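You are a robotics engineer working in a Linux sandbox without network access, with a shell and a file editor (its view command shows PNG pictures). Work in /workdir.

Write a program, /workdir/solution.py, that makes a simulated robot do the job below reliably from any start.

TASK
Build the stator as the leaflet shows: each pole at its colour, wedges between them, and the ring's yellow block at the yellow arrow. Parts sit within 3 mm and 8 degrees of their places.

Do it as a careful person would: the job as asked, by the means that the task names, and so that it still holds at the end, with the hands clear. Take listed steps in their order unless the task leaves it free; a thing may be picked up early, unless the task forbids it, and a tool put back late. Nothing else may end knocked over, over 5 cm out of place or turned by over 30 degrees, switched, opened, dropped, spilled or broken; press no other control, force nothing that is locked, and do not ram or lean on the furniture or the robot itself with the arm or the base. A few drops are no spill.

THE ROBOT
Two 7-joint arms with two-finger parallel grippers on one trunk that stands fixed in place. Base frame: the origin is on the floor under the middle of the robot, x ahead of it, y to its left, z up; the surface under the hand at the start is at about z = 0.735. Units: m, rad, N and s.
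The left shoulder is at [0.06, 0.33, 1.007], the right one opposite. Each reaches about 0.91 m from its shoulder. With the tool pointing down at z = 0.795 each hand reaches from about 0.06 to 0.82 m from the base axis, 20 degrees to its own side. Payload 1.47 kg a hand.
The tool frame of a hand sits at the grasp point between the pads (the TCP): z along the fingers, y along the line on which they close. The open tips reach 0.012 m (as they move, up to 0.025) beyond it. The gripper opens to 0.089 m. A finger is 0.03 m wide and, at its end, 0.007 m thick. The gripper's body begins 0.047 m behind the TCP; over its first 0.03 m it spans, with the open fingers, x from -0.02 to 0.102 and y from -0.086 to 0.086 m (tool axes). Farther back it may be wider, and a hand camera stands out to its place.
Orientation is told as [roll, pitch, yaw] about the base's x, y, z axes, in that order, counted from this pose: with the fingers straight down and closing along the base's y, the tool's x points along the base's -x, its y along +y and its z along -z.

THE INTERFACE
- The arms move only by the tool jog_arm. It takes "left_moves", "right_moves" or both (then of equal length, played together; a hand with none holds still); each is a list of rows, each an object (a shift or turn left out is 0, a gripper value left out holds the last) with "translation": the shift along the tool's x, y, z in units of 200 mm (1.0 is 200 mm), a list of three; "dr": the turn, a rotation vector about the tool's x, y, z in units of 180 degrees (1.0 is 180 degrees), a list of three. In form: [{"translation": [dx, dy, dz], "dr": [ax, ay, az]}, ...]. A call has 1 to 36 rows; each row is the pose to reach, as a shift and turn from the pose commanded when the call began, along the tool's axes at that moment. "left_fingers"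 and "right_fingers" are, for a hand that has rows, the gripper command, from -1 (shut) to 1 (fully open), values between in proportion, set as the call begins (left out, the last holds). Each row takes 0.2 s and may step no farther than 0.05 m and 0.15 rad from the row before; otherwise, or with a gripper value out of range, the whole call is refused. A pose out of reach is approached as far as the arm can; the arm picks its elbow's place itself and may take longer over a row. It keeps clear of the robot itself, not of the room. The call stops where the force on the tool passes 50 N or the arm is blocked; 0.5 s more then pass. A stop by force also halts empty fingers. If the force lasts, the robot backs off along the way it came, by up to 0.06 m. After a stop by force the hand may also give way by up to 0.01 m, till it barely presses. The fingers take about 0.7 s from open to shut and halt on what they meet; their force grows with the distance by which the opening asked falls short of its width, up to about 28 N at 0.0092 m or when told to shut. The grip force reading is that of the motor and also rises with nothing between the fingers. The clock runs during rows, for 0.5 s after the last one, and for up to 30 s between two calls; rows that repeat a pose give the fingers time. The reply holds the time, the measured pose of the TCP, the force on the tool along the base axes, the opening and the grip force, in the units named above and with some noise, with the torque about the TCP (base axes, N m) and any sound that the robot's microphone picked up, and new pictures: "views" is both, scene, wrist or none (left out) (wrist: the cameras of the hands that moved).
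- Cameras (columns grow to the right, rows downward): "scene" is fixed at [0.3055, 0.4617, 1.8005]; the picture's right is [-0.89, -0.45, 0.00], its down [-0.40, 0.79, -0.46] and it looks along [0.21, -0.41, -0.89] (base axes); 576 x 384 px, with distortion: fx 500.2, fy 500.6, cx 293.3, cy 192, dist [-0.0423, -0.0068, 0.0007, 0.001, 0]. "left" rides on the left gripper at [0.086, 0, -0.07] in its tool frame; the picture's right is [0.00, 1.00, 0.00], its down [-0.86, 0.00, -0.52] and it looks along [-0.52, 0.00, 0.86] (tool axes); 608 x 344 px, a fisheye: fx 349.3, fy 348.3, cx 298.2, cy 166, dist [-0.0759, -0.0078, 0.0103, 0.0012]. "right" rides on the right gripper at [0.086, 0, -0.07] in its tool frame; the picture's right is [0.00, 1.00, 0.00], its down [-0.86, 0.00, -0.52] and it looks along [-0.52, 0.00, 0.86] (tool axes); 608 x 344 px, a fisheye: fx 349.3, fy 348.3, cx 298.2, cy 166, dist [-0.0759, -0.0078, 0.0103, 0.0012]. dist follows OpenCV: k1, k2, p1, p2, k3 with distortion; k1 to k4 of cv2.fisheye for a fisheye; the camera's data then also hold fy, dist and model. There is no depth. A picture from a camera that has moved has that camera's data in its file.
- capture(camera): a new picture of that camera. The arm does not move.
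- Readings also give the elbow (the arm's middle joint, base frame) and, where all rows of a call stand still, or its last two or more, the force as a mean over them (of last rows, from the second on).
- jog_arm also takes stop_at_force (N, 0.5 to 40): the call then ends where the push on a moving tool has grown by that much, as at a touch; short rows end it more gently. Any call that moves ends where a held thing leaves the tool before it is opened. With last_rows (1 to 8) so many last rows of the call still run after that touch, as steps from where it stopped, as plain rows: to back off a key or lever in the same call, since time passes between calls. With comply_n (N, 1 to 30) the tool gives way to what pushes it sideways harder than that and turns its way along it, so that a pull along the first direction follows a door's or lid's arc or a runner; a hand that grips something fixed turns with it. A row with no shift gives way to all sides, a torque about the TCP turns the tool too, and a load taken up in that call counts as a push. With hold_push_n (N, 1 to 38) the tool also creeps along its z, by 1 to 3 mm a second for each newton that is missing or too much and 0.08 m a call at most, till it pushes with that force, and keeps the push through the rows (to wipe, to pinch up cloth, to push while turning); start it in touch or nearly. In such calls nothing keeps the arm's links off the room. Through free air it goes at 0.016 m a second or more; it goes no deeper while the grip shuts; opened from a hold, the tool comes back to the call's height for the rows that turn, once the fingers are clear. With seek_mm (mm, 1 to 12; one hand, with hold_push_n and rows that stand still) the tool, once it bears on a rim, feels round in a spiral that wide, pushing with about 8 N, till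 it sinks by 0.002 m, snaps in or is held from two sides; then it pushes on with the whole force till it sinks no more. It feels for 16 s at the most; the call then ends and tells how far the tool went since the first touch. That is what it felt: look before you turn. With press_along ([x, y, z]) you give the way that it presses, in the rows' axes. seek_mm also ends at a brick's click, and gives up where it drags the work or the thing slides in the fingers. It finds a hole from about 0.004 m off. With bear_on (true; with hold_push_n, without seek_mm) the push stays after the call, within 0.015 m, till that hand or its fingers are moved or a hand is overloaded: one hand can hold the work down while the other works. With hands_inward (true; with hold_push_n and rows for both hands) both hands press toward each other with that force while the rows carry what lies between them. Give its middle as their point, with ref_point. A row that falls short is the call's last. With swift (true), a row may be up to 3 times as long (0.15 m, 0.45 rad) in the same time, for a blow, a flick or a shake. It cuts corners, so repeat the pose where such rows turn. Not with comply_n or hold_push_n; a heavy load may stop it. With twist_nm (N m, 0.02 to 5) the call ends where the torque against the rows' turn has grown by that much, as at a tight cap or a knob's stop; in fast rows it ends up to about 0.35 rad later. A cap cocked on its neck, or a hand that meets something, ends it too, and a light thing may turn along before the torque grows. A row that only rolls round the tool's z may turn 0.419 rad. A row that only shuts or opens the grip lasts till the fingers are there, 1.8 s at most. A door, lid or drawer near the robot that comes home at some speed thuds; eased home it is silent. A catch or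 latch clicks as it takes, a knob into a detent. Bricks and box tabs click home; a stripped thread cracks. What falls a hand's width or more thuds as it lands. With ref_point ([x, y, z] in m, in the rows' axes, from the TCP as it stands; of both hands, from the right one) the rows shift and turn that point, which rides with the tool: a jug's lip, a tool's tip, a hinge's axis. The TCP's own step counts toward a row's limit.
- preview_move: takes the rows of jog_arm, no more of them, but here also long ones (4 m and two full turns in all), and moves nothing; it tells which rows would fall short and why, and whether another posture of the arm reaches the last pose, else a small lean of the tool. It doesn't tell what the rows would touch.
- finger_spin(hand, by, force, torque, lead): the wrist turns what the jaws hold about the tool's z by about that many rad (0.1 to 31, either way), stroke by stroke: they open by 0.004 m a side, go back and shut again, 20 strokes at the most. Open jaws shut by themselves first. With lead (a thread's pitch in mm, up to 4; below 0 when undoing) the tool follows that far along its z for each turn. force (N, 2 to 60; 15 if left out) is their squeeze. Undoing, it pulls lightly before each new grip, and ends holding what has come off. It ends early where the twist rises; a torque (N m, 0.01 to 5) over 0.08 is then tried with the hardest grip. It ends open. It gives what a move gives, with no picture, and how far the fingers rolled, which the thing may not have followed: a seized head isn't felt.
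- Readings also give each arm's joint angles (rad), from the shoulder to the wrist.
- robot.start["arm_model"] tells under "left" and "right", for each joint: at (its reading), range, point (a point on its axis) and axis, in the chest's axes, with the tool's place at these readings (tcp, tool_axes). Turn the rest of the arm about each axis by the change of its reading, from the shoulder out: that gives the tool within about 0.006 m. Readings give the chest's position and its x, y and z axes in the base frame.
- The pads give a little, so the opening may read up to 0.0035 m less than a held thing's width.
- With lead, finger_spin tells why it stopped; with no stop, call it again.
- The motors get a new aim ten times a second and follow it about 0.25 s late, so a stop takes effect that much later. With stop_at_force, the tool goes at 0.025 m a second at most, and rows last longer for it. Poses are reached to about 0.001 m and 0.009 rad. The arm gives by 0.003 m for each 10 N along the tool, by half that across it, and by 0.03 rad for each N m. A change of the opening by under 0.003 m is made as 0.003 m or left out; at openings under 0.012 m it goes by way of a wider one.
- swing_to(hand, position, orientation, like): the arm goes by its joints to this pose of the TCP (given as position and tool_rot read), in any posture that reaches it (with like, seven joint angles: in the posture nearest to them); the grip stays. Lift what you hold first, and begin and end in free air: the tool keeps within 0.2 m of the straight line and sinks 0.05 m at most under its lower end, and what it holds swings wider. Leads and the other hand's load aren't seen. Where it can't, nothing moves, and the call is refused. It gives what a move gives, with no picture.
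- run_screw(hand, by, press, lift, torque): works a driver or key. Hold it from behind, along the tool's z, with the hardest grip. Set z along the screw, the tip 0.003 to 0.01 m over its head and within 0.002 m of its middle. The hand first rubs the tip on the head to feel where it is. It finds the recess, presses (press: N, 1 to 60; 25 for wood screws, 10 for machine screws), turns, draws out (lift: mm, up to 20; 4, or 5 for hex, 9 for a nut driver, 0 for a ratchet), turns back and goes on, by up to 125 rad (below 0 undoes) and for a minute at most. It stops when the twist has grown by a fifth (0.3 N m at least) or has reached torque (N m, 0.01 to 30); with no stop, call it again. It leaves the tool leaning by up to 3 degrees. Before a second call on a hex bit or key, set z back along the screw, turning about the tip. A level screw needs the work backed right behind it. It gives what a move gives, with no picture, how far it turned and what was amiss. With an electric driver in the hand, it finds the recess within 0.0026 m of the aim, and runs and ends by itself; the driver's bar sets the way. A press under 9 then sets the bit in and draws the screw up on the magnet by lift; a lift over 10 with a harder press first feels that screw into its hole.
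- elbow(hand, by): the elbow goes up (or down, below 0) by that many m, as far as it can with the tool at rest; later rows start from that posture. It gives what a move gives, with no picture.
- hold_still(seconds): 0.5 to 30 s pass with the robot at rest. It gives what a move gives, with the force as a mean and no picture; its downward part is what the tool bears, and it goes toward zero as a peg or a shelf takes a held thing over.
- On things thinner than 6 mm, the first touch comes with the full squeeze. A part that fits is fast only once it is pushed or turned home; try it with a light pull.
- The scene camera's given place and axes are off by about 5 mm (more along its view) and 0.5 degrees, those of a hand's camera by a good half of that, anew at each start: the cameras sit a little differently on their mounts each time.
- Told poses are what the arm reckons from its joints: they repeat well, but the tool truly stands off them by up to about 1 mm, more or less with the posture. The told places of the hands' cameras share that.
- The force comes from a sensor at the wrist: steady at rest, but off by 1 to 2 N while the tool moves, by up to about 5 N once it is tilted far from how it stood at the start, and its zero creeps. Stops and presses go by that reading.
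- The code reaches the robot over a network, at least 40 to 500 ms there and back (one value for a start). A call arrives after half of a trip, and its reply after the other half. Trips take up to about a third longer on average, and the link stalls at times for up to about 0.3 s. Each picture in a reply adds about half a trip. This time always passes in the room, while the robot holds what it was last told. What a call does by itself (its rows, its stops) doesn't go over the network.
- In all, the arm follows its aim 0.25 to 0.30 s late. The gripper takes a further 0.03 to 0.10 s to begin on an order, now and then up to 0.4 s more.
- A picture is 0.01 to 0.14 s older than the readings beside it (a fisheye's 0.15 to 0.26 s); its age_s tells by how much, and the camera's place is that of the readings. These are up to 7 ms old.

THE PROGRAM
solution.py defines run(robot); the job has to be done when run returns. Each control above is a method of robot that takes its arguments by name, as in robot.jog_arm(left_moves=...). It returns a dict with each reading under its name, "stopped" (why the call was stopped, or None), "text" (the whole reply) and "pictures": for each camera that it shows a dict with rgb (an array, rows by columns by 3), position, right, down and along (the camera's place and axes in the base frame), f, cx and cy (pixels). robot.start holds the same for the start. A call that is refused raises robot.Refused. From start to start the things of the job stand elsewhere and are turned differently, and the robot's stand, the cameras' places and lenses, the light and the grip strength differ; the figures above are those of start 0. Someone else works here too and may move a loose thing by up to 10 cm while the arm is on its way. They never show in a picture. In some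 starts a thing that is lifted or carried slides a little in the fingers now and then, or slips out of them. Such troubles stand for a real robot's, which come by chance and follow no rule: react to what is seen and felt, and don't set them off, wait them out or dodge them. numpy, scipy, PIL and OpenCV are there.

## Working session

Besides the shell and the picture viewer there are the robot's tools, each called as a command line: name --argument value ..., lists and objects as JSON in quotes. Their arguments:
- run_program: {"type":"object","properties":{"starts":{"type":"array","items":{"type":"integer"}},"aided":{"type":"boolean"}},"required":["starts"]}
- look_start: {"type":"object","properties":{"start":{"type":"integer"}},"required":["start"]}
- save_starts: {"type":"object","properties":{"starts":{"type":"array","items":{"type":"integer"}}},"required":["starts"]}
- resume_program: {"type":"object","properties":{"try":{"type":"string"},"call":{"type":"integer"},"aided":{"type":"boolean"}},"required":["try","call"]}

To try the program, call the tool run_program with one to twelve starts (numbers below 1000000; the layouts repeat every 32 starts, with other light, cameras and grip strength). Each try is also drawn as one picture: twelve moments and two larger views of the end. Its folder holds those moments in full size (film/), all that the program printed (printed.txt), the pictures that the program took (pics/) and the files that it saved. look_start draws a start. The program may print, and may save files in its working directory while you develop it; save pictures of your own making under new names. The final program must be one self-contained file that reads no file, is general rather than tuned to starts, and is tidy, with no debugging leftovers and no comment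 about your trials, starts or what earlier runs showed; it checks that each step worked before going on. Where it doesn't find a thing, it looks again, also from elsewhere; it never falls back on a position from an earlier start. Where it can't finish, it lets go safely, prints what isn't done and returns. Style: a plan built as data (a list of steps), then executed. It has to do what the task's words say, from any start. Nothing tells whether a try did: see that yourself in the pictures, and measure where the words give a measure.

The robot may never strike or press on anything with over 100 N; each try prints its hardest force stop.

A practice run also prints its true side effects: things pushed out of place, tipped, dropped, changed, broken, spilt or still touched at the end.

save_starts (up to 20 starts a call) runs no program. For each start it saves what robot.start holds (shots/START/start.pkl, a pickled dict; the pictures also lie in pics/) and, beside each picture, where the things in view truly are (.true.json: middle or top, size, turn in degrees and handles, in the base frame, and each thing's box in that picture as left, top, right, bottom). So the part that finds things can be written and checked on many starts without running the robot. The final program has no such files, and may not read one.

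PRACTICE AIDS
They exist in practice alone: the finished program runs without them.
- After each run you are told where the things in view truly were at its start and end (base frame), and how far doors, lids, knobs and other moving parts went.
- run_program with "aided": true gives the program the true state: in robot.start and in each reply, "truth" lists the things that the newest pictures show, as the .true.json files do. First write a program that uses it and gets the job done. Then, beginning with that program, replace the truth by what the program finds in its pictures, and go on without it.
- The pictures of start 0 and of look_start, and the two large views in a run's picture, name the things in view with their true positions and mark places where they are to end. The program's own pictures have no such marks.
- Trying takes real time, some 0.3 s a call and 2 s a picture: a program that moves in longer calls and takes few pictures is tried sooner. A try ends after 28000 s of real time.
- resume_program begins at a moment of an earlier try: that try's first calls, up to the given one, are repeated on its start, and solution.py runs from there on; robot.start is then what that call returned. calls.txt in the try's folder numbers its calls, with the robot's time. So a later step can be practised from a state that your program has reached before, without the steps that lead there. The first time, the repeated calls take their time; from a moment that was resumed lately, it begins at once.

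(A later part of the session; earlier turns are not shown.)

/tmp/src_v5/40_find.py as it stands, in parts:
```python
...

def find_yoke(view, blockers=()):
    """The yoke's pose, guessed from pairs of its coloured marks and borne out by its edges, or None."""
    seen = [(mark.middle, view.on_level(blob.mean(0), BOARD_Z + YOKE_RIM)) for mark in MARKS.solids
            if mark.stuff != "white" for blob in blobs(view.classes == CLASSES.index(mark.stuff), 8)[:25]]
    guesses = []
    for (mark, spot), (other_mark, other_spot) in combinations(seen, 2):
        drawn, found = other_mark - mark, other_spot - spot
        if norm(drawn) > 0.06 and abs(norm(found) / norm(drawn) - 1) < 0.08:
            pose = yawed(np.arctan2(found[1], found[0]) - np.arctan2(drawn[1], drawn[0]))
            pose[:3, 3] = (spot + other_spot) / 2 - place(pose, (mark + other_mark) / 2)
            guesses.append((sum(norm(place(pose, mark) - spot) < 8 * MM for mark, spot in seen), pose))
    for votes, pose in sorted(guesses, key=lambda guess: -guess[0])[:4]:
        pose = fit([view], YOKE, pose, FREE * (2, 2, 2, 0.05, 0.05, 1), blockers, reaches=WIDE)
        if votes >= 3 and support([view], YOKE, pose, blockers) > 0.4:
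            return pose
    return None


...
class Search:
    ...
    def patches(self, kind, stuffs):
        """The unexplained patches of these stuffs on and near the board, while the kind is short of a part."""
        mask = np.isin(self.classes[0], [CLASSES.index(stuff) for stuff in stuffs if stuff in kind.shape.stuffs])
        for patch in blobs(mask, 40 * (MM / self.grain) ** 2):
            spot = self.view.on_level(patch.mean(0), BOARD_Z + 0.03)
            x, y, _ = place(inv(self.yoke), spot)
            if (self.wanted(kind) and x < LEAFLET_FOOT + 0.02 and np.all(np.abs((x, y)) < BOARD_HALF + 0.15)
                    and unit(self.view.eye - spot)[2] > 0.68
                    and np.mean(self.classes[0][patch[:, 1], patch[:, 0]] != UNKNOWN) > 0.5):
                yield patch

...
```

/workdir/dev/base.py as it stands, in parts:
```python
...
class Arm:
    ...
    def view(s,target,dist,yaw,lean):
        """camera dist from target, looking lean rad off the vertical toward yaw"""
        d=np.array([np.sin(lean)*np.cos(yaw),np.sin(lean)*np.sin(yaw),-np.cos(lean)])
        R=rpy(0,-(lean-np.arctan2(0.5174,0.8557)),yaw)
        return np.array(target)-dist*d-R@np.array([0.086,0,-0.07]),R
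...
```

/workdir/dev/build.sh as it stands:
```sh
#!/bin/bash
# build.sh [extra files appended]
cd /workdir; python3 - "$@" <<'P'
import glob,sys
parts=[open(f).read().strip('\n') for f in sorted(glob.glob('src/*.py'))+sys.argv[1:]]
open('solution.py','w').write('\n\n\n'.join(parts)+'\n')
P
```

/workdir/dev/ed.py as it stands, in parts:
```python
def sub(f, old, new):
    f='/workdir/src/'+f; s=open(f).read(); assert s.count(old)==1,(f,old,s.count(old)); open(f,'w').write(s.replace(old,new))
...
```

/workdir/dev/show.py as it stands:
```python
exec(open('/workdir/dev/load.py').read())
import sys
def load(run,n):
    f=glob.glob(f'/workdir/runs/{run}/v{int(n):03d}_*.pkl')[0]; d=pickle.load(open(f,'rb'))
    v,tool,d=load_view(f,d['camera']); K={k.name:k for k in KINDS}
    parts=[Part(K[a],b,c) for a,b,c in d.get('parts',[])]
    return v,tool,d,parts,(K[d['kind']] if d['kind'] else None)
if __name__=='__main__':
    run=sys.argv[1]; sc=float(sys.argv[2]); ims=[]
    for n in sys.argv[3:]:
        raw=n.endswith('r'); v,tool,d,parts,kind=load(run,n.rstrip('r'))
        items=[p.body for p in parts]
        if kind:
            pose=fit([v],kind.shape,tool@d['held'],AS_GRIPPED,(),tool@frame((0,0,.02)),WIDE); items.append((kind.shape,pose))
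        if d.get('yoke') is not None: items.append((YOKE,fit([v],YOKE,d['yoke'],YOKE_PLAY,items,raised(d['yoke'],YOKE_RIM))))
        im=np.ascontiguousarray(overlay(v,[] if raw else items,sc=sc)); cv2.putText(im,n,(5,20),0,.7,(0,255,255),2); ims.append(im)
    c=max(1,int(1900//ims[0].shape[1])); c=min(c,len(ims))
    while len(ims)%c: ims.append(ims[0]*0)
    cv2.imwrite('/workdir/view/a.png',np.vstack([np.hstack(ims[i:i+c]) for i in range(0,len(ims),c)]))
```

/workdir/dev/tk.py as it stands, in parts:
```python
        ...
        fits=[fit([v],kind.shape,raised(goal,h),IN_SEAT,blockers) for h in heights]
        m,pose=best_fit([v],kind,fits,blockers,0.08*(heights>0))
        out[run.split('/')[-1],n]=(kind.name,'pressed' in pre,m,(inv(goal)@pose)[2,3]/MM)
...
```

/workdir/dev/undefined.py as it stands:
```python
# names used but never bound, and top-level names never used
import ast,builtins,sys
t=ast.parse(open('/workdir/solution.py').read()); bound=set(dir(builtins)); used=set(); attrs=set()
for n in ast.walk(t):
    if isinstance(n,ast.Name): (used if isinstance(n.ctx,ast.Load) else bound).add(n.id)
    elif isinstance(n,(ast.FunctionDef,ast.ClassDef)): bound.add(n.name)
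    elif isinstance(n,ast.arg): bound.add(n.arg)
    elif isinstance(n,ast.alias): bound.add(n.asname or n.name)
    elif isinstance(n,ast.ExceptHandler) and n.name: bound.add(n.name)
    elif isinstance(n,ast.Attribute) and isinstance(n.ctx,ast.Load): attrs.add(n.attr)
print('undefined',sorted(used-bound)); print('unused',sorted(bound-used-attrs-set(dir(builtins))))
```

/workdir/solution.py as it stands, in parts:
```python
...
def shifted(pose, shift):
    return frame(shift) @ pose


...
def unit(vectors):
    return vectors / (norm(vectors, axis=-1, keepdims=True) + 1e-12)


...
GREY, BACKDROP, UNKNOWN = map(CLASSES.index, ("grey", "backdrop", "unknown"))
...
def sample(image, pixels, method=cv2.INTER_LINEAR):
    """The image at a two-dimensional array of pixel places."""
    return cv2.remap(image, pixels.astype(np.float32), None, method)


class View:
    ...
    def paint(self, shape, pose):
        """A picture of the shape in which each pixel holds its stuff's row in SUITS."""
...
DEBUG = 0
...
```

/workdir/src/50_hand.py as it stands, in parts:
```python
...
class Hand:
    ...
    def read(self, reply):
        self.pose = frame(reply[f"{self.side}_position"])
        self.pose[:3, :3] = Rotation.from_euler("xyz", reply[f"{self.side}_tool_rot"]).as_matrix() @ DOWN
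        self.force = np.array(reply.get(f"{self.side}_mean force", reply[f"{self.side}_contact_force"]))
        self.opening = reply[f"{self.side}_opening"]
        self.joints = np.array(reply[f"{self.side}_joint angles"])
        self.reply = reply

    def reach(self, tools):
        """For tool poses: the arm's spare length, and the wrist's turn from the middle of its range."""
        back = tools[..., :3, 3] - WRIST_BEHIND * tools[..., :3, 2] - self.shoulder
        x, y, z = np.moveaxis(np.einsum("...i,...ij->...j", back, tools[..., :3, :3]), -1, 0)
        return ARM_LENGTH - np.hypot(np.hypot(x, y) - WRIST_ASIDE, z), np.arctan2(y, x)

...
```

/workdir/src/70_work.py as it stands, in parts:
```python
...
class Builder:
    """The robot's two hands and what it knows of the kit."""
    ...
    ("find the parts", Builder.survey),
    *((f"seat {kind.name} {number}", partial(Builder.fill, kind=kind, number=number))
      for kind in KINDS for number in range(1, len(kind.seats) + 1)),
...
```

```bash
cd /workdir && export OMP_NUM_THREADS=1 && sed -i 's/0.08\*(heights>0))/0.08*(heights>0)*(kind is not WEDGE))/' dev/tk.py && (python dev/tk.py /tmp/k_h1.pkl '22*' '24*' & python dev/tk.py /tmp/k_h2.pkl '13*' '20*' '21*'; wait)
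python - <<'EOF'
import pickle,numpy as np
L=lambda a:{**pickle.load(open(f'/tmp/k_{a}1.pkl','rb')),**pickle.load(open(f'/tmp/k_{a}2.pkl','rb'))}
o,n,h=L('old'),L('new'),L('h')
for k in o:
    if o[k][0]=='wedge' and max(n[k][3],h[k][3])>2.3: print(k,o[k][:2],np.round(o[k][2:],2),np.round(n[k][2:],2),np.round(h[k][2:],2))
print(sum(x[0]=='wedge' for x in o.values()))
EOF
python dev/tr.py > /tmp/tr_new.txt; diff <(sed 's/ t[0-9]*$//' /tmp/tr_old.txt) <(sed 's/ t[0-9]*$//' /tmp/tr_new.txt); for f in old new; do grep -o 't[0-9]*$' /tmp/tr_$f.txt | tr -d t | paste -sd+ | bc; done
```

```text
225 58.02058744430542
301 79.89254212379456
('022_start289', '051') ('wedge', False) [0.64 1.17] [0.64 1.17] [0.67 2.84]
('022_start289', '054') ('wedge', False) [0.64 1.35] [0.64 1.35] [0.67 3.51]
('022_start290', '042') ('wedge', False) [0.64 1.19] [0.64 1.19] [0.65 3.38]
('022_start290', '051') ('wedge', False) [0.63 0.8 ] [0.63 0.8 ] [0.64 3.26]
('022_start291', '035') ('wedge', False) [0.74 0.47] [0.74 0.47] [0.74 2.44]
('022_start291', '038') ('wedge', False) [ 0.49 15.72] [0.65 2.06] [0.71 4.09]
('022_start291', '041') ('wedge', False) [ 0.49 13.36] [0.53 1.67] [0.57 2.59]
('022_start291', '042') ('wedge', True) [ 0.53 10.67] [0.57 1.5 ] [0.61 2.48]
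('022_start292', '035') ('wedge', False) [0.61 1.79] [0.61 1.79] [0.64 3.71]
('022_start292', '038') ('wedge', False) [ 0.43 11.1 ] [0.54 2.04] [0.58 2.92]
('022_start292', '039') ('wedge', True) [0.61 2.01] [0.61 2.01] [0.64 2.86]
('022_start292', '045') ('wedge', False) [0.58 3.92] [0.54 1.75] [0.58 3.92]
('022_start292', '046') ('wedge', True) [0.57 4.31] [0.57 4.31] [0.57 4.31]
('022_start292', '049') ('wedge', False) [0.6  2.08] [0.6  2.08] [0.63 4.09]
('022_start293', '033') ('wedge', False) [0.82 7.51] [0.82 7.51] [0.82 7.51]
('022_start293', '034') ('wedge', True) [0.74 5.18] [0.74 5.18] [0.74 5.18]
('022_start294', '044') ('wedge', False) [0.7  1.16] [0.7  1.16] [0.72 2.94]
('022_start294', '050') ('wedge', False) [ 0.63 -0.09] [ 0.63 -0.09] [0.63 2.32]
('022_start300', '036') ('wedge', False) [0.7  0.72] [0.7  0.72] [0.71 2.75]
('022_start300', '039') ('wedge', False) [ 0.55 16.98] [0.68 1.77] [0.69 3.56]
('022_start300', '040') ('wedge', True) [0.64 1.12] [0.64 1.12] [0.69 3.44]
('022_start304', '032') ('wedge', False) [0.58 1.33] [0.58 1.33] [0.62 4.23]
('022_start304', '035') ('wedge', False) [0.74 1.16] [0.74 1.16] [0.75 2.49]
('022_start304', '041') ('wedge', False) [0.73 6.98] [0.73 6.98] [0.73 6.98]
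('022_start304', '042') ('wedge', True) [0.7  2.62] [0.7  2.62] [0.74 4.37]
('022_start306', '032') ('wedge', False) [0.74 0.85] [0.74 0.85] [0.79 2.57]
('022_start306', '035') ('wedge', False) [0.64 1.14] [0.64 1.14] [0.7  3.05]
('022_start306', '050') ('wedge', False) [0.58 1.1 ] [0.58 1.1 ] [0.58 3.72]
('022_start311', '035') ('wedge', False) [0.73 2.82] [0.73 2.82] [0.76 4.41]
('022_start311', '036') ('wedge', True) [0.69 1.57] [0.69 1.57] [0.7  3.63]
('022_start311', '051') ('wedge', False) [0.66 0.73] [0.66 0.73] [0.67 2.33]
('022_start317', '030') ('wedge', False) [0.65 1.12] [0.65 1.12] [0.67 3.14]
('022_start317', '039') ('wedge', False) [0.7  1.44] [0.7  1.44] [0.72 2.91]
('022_start317', '045') ('wedge', False) [0.6  0.08] [0.6  0.08] [0.62 3.  ]
('022_start318', '039') ('wedge', False) [0.65 1.33] [0.65 1.33] [0.7  3.07]
('022_start318', '042') ('wedge', False) [0.58 1.76] [0.58 1.76] [0.63 2.96]
('022_start318', '051') ('wedge', False) [0.6  0.59] [0.6  0.59] [0.6  3.18]
('024_start323', '035') ('wedge', False) [ 0.14 18.03] [0.45 1.41] [0.47 3.08]
('024_start323', '055') ('wedge', False) [0.65 1.68] [0.65 1.68] [0.65 3.04]
('024_start323', '077') ('wedge', False) [ 0.29 11.34] [0.57 1.51] [0.6  2.42]
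('024_start336', '055') ('wedge', True) [ 0.44 14.79] [0.5  1.62] [0.53 3.92]
('024_start336', '092') ('wedge', False) [0.61 0.22] [0.61 0.22] [0.61 2.41]
('024_start350', '076') ('wedge', False) [0.63 3.16] [0.54 0.91] [0.63 3.16]
('024_start350', '077') ('wedge', True) [0.67 0.62] [0.67 0.62] [0.69 2.43]
('024_start350', '080') ('wedge', False) [0.66 1.31] [0.66 1.31] [0.68 3.42]
('024_start350', '090') ('wedge', False) [0.64 6.69] [0.64 6.69] [0.64 6.69]
('024_start350', '091') ('wedge', True) [0.6  6.78] [0.6  6.78] [0.6  6.78]
('024_start350', '094') ('wedge', False) [ 0.43 13.51] [0.49 2.21] [0.55 5.05]
('024_start350', '095') ('wedge', True) [ 0.55 20.08] [0.52 1.24] [0.56 4.07]
('024_start350', '098') ('wedge', False) [ 0.48 17.95] [0.57 0.33] [0.57 2.51]
('024_start350', '099') ('wedge', True) [0.53 0.35] [0.53 0.35] [0.53 2.83]
('013_start102', '051') ('wedge', False) [0.64 0.84] [0.64 0.84] [0.64 3.15]
('013_start107', '033') ('wedge', False) [0.63 1.32] [0.63 1.32] [0.64 2.85]
('013_start107', '036') ('wedge', False) [0.59 4.56] [0.59 4.56] [0.59 4.56]
('013_start107', '044') ('wedge', False) [0.64 1.34] [0.64 1.34] [0.65 2.93]
('013_start108', '045') ('wedge', False) [0.54 2.29] [0.54 2.29] [0.57 3.81]
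('013_start111', '032') ('wedge', False) [0.73 3.64] [0.65 1.99] [0.73 3.64]
('013_start111', '039') ('wedge', False) [0.61 1.77] [0.61 1.77] [0.64 3.55]
('013_start111', '042') ('wedge', False) [0.77 1.49] [0.77 1.49] [0.76 3.23]
('013_start111', '045') ('wedge', False) [0.85 4.85] [0.87 3.33] [0.87 3.33]
('013_start114', '041') ('wedge', False) [0.66 1.45] [0.66 1.45] [0.69 3.01]
('013_start115', '034') ('wedge', False) [0.65 1.23] [0.65 1.23] [0.68 2.54]
('013_start115', '043') ('wedge', False) [0.64 1.08] [0.64 1.08] [0.66 2.67]
('013_start115', '046') ('wedge', False) [0.62 2.51] [0.62 2.51] [0.68 4.18]
('013_start115', '048') ('wedge', False) [0.61 1.76] [0.61 1.76] [0.63 3.27]
('013_start115', '051') ('wedge', False) [0.65 1.18] [0.65 1.18] [0.66 3.01]
('013_start119', '044') ('wedge', False) [ 0.57 15.66] [0.65 1.94] [0.66 4.42]
('013_start119', '049') ('wedge', False) [0.63 1.39] [0.63 1.39] [0.65 3.37]
('013_start125', '030') ('wedge', False) [0.66 1.21] [0.66 1.21] [0.68 4.41]
('013_start125', '036') ('wedge', False) [0.68 1.09] [0.68 1.09] [0.67 2.67]
('013_start125', '039') ('wedge', False) [0.74 0.84] [0.74 0.84] [0.76 2.4 ]
('013_start125', '042') ('wedge', False) [0.65 8.21] [0.65 8.21] [0.65 8.21]
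('013_start125', '044') ('wedge', False) [0.61 1.26] [0.61 1.26] [0.61 3.43]
('013_start125', '047') ('wedge', False) [ 0.6  16.79] [0.63 1.64] [0.64 4.06]
('013_start126', '045') ('wedge', False) [0.75 0.73] [0.75 0.73] [0.78 2.98]
('013_start126', '060') ('wedge', False) [0.66 1.18] [0.66 1.18] [0.68 3.2 ]
('013_start127', '042') ('wedge', False) [0.58 0.54] [0.58 0.54] [0.62 2.77]
('020_start215', '059') ('wedge', False) [0.66 1.51] [0.66 1.51] [0.71 4.95]
('020_start215', '068') ('wedge', False) [0.67 0.79] [0.67 0.79] [0.67 2.68]
('020_start217', '056') ('wedge', False) [0.58 0.9 ] [0.58 0.9 ] [0.59 4.67]
('020_start217', '059') ('wedge', False) [0.63 1.41] [0.63 1.41] [0.65 3.42]
('020_start217', '065') ('wedge', False) [0.62 1.96] [0.62 1.96] [0.66 3.97]
('020_start221', '058') ('wedge', False) [0.65 9.41] [0.69 6.95] [0.69 6.95]
('020_start221', '059') ('wedge', True) [0.61 2.38] [0.61 2.38] [0.65 5.87]
('020_start221', '065') ('wedge', False) [0.72 1.53] [0.72 1.53] [0.74 3.2 ]
('020_start221', '090') ('wedge', False) [0.66 0.98] [0.66 0.98] [0.68 2.44]
('020_start222', '064') ('wedge', False) [0.68 0.65] [0.68 0.65] [0.68 2.57]
('020_start222', '070') ('wedge', False) [ 0.62 17.53] [0.77 3.07] [0.77 3.07]
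('020_start222', '074') ('wedge', False) [0.66 1.97] [0.66 1.97] [0.7  3.71]
('020_start224', '062') ('wedge', False) [0.59 1.69] [0.59 1.69] [0.63 3.24]
('020_start224', '071') ('wedge', False) [0.68 0.66] [0.68 0.66] [0.69 3.19]
('020_start224', '106') ('wedge', False) [ 0.3  36.05] [ 0.3  36.05] [ 0.3  36.05]
('021_start232', '043') ('wedge', False) [0.69 0.84] [0.69 0.84] [0.7  2.67]
('021_start235', '061') ('wedge', False) [0.69 1.25] [0.69 1.25] [0.71 2.8 ]
('021_start235', '078') ('wedge', False) [0.6  0.59] [0.6  0.59] [0.63 2.92]
('021_start241', '073') ('wedge', False) [0.57 1.67] [0.57 1.67] [0.6  3.09]
('021_start241', '093') ('wedge', False) [0.65 1.34] [0.65 1.34] [0.65 2.78]
240
22c22
< 020_220:46,47 wedge [653, -75, 809] 90 m0.58 pen1
---
> 020_220:46,47 wedge [654, -68, 797] 29 m0.68 pen0
28c28
< 020_222:86,87 wedge [699, -51, 793] 89 m0.73 pen1
---
> 020_222:86,87 wedge [694, -53, 800] 100 m0.64 pen1
32c32
< 020_226:60,61 wedge [585, -63, 787] 55 m0.67 pen3
---
> 020_226:60,61 wedge [583, -57, 787] 50 m0.47 pen2bash: bc: command not found
bash: bc: command not found
```

```bash
cd /workdir && paste -d'\n' /tmp/tr_old.txt /tmp/tr_new.txt | grep "020_22[026]"; for f in old new; do grep -o 't[0-9]*$' /tmp/tr_$f.txt | tr -d t | awk '{s+=$1} END {print s}'; done; cat dev/ts.py
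```

```text
020_220:32,33 wedge [658, -70, 792] 27 m0.73 pen-0 t13
020_220:32,33 wedge [658, -70, 792] 27 m0.73 pen-0 t15
020_220:34,35 wedge [658, -69, 793] 27 m0.76 pen-1 t15
020_220:34,35 wedge [658, -69, 793] 27 m0.76 pen-1 t14
020_220:44,45 wedge [658, -72, 794] 26 m0.79 pen-1 t11
020_220:44,45 wedge [658, -72, 794] 26 m0.79 pen-1 t10
020_220:46,47 wedge [653, -75, 809] 90 m0.58 pen1 t7
020_220:46,47 wedge [654, -68, 797] 29 m0.68 pen0 t7
020_220:50,51 wedge [658, -69, 791] 27 m0.75 pen0 t11
020_220:50,51 wedge [658, -69, 791] 27 m0.75 pen0 t11
020_222:80,81 wedge [694, -49, 788] 41 m0.84 pen1 t11
020_222:80,81 wedge [694, -49, 788] 41 m0.84 pen1 t10
020_222:82,83 wedge [694, -49, 788] 41 m0.80 pen0 t11
020_222:82,83 wedge [694, -49, 788] 41 m0.80 pen0 t11
020_222:84,85 wedge [694, -50, 788] 41 m0.82 pen0 t11
020_222:84,85 wedge [694, -50, 788] 41 m0.82 pen0 t10
020_222:86,87 wedge [699, -51, 793] 89 m0.73 pen1 t2
020_222:86,87 wedge [694, -53, 800] 100 m0.64 pen1 t2
020_226:54,55  t11
020_226:54,55  t11
020_226:56,57  t10
020_226:56,57  t11
020_226:60,61 wedge [585, -63, 787] 55 m0.67 pen3 t9
020_226:60,61 wedge [583, -57, 787] 50 m0.47 pen2 t10
020_226:62,63 wedge [599, -54, 784] 48 m0.71 pen3 t5
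020_226:62,63 wedge [599, -54, 784] 48 m0.71 pen3 t5
372
401
# ts.py run:n,m ... : stereo search with what was known at view n (parts near the yoke or tilted are dropped)
exec(open('/workdir/dev/show.py').read().split("if __name__")[0])
DEBUG=1; ims=[]
for a in sys.argv[1:]:
    run,ns=a.split(':'); run=f'{run.split("_")[0]}_start{run.split("_")[1]}'; L=[load(run,n) for n in ns.split(',')]
    views=[l[0] for l in L]; yoke=L[0][2]['yoke']
    parts=[p for p in L[0][3] if p.seat is not None or (tilt_of(p.pose)<0.1 and norm((p.middle-yoke[:3,3])[:2])>0.1 and abs(p.pose[2,3]-BOARD_Z)<0.012)]
    n=len(parts); t=time.time(); print('--',a,'base',(norm(views[0].eye-views[1].eye)*1000).round(),'missing',[k.name for k in KINDS if count(parts,k)<len(k.seats)])
    S=Search(views,yoke,parts); S.run(); print('t',round(time.time()-t,1))
    c=parts[n].middle if len(parts)>n else yoke[:3,3]+(0,0,.05); size=300
    for v in views:
        u=v.project(c); r=0.07*350/norm(c-v.eye); sc=3
        im=np.ascontiguousarray(overlay(v,[p.body for p in parts[n:]],sc=sc)); M=np.array([[size/(2*r*sc),0,0],[0,size/(2*r*sc),0]]); M[:,2]=size/2-M[0,0]*u*sc
        im=cv2.warpAffine(im,M,(size,size),flags=cv2.INTER_AREA); cv2.putText(im,a,(5,20),0,.5,(0,255,255),1); ims.append(im)
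c=min(len(ims),6)
while len(ims)%c: ims.append(ims[0]*0)
cv2.imwrite('/workdir/view/a.png',np.vstack([np.hstack(ims[i:i+c]) for i in range(0,len(ims),c)]))
```

```bash
cd /workdir && cat > dev/final.sh <<'EOF'
#!/bin/bash
# the build without the log lines
cd /workdir; dev/build.sh; python3 - <<'P'
import re
s=''.join(l for l in open('solution.py') if not re.search(r'LOG\(|DEBUG|^\s+rel = ',l))
open('solution.py','w').write(re.sub(r'\n{4,}','\n\n\n',s))
P
EOF
chmod +x dev/final.sh; dev/final.sh; python dev/undefined.py; wc -l solution.py; awk 'length>120 {print FILENAME":"FNR": "length": "$0}' solution.py; python -m pycodestyle --version 2>&1 | head -1
```

```text
undefined []
unused ['_', '__init__']
1693 solution.py
solution.py:825: 126:         agreeing = np.mean(sample(self.classes[1], pixels, cv2.INTER_NEAREST) == self.classes[0][patch[:, 1], patch[:, 0]], 1)
solution.py:874: 121:         return [pose for pose in poses if np.mean(self.view.paint(kind.shape, pose)[patch[:, 1], patch[:, 0]] > 0) > 0.7]
solution.py:971: 121:             tool = shifted(tool, unit((self.shoulder - tool[:3, 3]) * (1, 1, 0)) * max(0.0, spare - self.reach(tool)[0]))
solution.py:1328: 123: LOOKOUTS = [(0.62, 0.05), (0.5, 0.3), (0.5, -0.15), (0.75, 0.25), (0.35, 0.1)]  # for the left hand; mirrored for the right
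python3.13: No module named pycodestyle
```

```bash
cd /workdir && python - <<'EOF'
exec(open('dev/ed.py').read())
sub('40_find.py','''        agreeing = np.mean(sample(self.classes[1], pixels, cv2.INTER_NEAREST) == self.classes[0][patch[:, 1], patch[:, 0]], 1)
''','''        agreeing = np.mean(sample(self.classes[1], pixels, cv2.INTER_NEAREST) == under(patch, self.classes[0]), axis=1)
''')
sub('40_find.py','np.mean(self.view.paint(kind.shape, pose)[patch[:, 1], patch[:, 0]] > 0) > 0.7','np.mean(under(patch, self.view.paint(kind.shape, pose)) > 0) > 0.7')
sub('40_find.py','np.mean(self.classes[0][patch[:, 1], patch[:, 0]] != UNKNOWN)','np.mean(under(patch, self.classes[0]) != UNKNOWN)')
sub('40_find.py','''def find_yoke(''','''def under(patch, image):
    """The image's values at the pixels of a patch."""
    return image[patch[:, 1], patch[:, 0]]


def find_yoke(''')
sub('50_hand.py','''            tool = shifted(tool, unit((self.shoulder - tool[:3, 3]) * (1, 1, 0)) * max(0.0, spare - self.reach(tool)[0]))
''','''            inward = unit((self.shoulder - tool[:3, 3]) * (1, 1, 0))
            tool = shifted(tool, inward * max(0.0, spare - self.reach(tool)[0]))
''')
sub('70_work.py','  # for the left hand; mirrored for the right','  # mirrored for the right hand')
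sub('70_work.py','''    *((f"seat {kind.name} {number}", partial(Builder.fill, kind=kind, number=number))''','''    *((f"seat {kind.name} {number} of {len(kind.seats)}", partial(Builder.fill, kind=kind, number=number))''')
EOF
dev/final.sh; python dev/undefined.py; awk 'length>120 {print FILENAME":"FNR": "length": "$0}' solution.py; grep -n "open(\|pickle\|LOG\|DEBUG\|truth\|print(" solution.py; grep -n "#" solution.py | cut -c1-150; python -c "
import time; t=time.time(); import runpy; runpy.run_path('solution.py'); print('import',time.time()-t)"; sed -n '/^def under/,/^def find_yoke/p;/^    def insert/,/^    def is_home/p' solution.py; tail -42 solution.py
```

```text
undefined []
unused ['_', '__init__']
1689:            print(f"{words}: {setback}")
1699:    print("Not done: " + ", ".join(words for words, _ in left) if left else "The stator is built.")
31:# ---------------------------------------------------------------- geometry
193:# ---------------------------------------------------------------- the kit (shapes in mm)
201:TAGS = {"red": (30, 210), "white": (90, 270), "blue": (150, 330)}  # degrees round the yoke; the arrow is at 180
300:RIGHTING = [(0, 0), (180, 0), (0, -30), (0, -15), (180, 50), (180, 60)]  # stances for cross_grips
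310:    seating: bool  # whether it serves to put the part into the yoke
409:    rests: list  # its ways to rest on z = 0, the usual one first
410:    set_downs: list  # the ways in which it may be let go over z = 0
411:    seats: list  # in the yoke's frame
412:    way_in: list  # (outward, up) from the seat to where the fingers let go, in mm
413:    twins: tuple = (np.eye(4),)  # turns that leave it looking the same
499:# ---------------------------------------------------------------- seeing
503:LOOKS = {  # how well each class of pixel, in the order above, suits a stuff
614:        kept = index * 0.618 % 1.0 < norm(along, axis=1) - 0.2  # foreshortened edges get fewer samples
665:# ---------------------------------------------------------------- finding
667:STANDING = np.array([4 * MM, 4 * MM, 0.7 * MM, 0.005, 0.005, 0.2])  # how freely a pose may shift and turn in a fit
671:SURE, LIKELY = 0.58, 0.45  # the merits from which a part counts as seen: at once, or with more to go by
672:WIDE = (8.0, 5.0, 3.0, 2.0, 1.5)  # search reaches in pixels, for a fit from a rough guess
791:        self.grain = (self.view.eye[2] - BOARD_Z) / self.view.focus[0]  # a pixel's width on the board
903:# ---------------------------------------------------------------- moving
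906:ARM_LENGTH = 0.649  # shoulder to wrist centre, stretched
907:WRIST_BEHIND, WRIST_ASIDE = 0.247, 0.076  # where the wrist centre lies from the TCP
909:SAG = 12 * MM  # how far a part may slide down in the fingers on its way
911:SKIRT = 0.11  # how far from the yoke's open bore a part is carried past it
955:        self.load = None  # the part in the fingers
956:        self.held = None  # its pose in the tool frame
957:        self.visited = []  # the tool poses at which it has gone for a part
1119:# ---------------------------------------------------------------- choosing hands and grips
1121:JAW_GAPS = {6 * MM: 0.0, 3.5 * MM: 0.3, 2 * MM: 3.0}  # between pad and part as the fingers come down, and their costs
1123:DETOUR = 6.0  # the cost of setting a part down on the way
1124:DEAD_END = 100.0  # the cost of leaving it where no way onward is known
1125:EXTENT = np.array([0.35, 0.6])  # half the size of a height map, whose cells are 1 mm wide
1234:            if abs(lowest - level) < 4 * MM:  # it lies on what is under it, whose height is better known
1325:# ---------------------------------------------------------------- working
1327:AS_GRIPPED = np.array([0.4 * MM, 0.4 * MM, 0.2 * MM, 0.004, 0.004, 0.008])  # how freely a part may move in a fit
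1330:MOVES = 8  # picks in a row for one step
1331:SIGHTS = 6  # close looks in a row for one pick
1332:FAINT = 0.3  # the merit that will do for a part that is known to be there
1333:NUDGES = [(0.0, 0.0), (0.0, 0.0), (0.0, 0.7), (0.0, -0.7), (0.8, 0.0), (-0.8, 0.0)]  # mm, for each try at a seat
1334:LOOKOUTS = [(0.62, 0.05), (0.5, 0.3), (0.5, -0.15), (0.75, 0.25), (0.35, 0.1)]  # mirrored for the right hand
1335:OVERVIEWS = [(-0.03, 0.19, 0.0), (-0.03, -0.19, 0.0)]  # in the yoke's frame
1344:        self.parts = []  # all known parts that are not in the fingers
1345:        self.hands = [Hand(robot, side, self.parts) for side in ("left", "right")]  # the one at work comes first
1368:    # ---- keeping track
1449:    # ---- picking up and setting down
1544:        if not part.upright:  # it may have rolled over
1548:    # ---- seating
1635:    # ---- after a setback, and at the end
1669:# ---------------------------------------------------------------- the plan
import 0.6263637542724609
def under(patch, image):
    """The image's values at the pixels of a patch."""
    return image[patch[:, 1], patch[:, 0]]


def find_yoke(view, blockers=()):
    def insert(self, seat):
        """Lower the held part into its seat by feel; where it lands on an edge, look and try again."""
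        hand, kind = self.hand, self.hand.load.kind
        hand.carry(self.yoke @ kind.seats[seat] @ inv(hand.held), around=self.yoke[:3, 3])
        for nudge in NUDGES:
            view = hand.look()
            if not self.measure(view):
                raise Setback(f"the {kind.name} doesn't sit in the fingers as it should")
            goal = self.yoke_in(view, [(kind.shape, hand.pose @ hand.held)]) @ kind.seats[seat]
            way = [goal @ frame(np.array([outward + nudge[0], nudge[1], up]) * MM) @ inv(hand.held)
                   for outward, up in kind.way_in]
            hand.feel([raised(way[0], max(0.0, hand.aim[2, 3] - way[0][2, 3])), *way], 5.0)
            height = (inv(goal) @ hand.pose @ hand.held)[2, 3]
            if height < kind.release + 2.5 * MM:
                return self.let_go()
            hand.move(raised(hand.aim, max(height, kind.way_in[0][1] * MM) - height + 4 * MM), 0.01)
        raise Setback(f"the {kind.name} doesn't go in")

    def is_home(self, part, seat, down=False):
            self.inspect(spot)
            self.survey()
            for part in self.loose():
                self.settle(part)

    def withdraw(self):
        self.empty_hand()
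        self.hand.set_fingers(FULL_OPENING)
        self.hand.park()


# ---------------------------------------------------------------- the plan

TRIES = 10
PLAN = [
    ("find the yoke", Builder.search_yoke),
    ("find the parts", Builder.survey),
    *((f"seat {kind.name} {number} of {len(kind.seats)}", partial(Builder.fill, kind=kind, number=number))
      for kind in KINDS for number in range(1, len(kind.seats) + 1)),
]


def carry_out(builder, words, action):
    """Do one step, looking again after each setback. True if it worked."""
    for attempt in range(TRIES):
        try:
            if attempt:
                builder.recover()
            action(builder)
            return True
        except (Setback, builder.hand.robot.Refused) as setback:
            print(f"{words}: {setback}")
    return False


def run(robot):
    builder = Builder(robot)
    left = list(PLAN)
    while left and carry_out(builder, *left[0]):
        left.pop(0)
    builder.withdraw()
    print("Not done: " + ", ".join(words for words, _ in left) if left else "The stator is built.")
```

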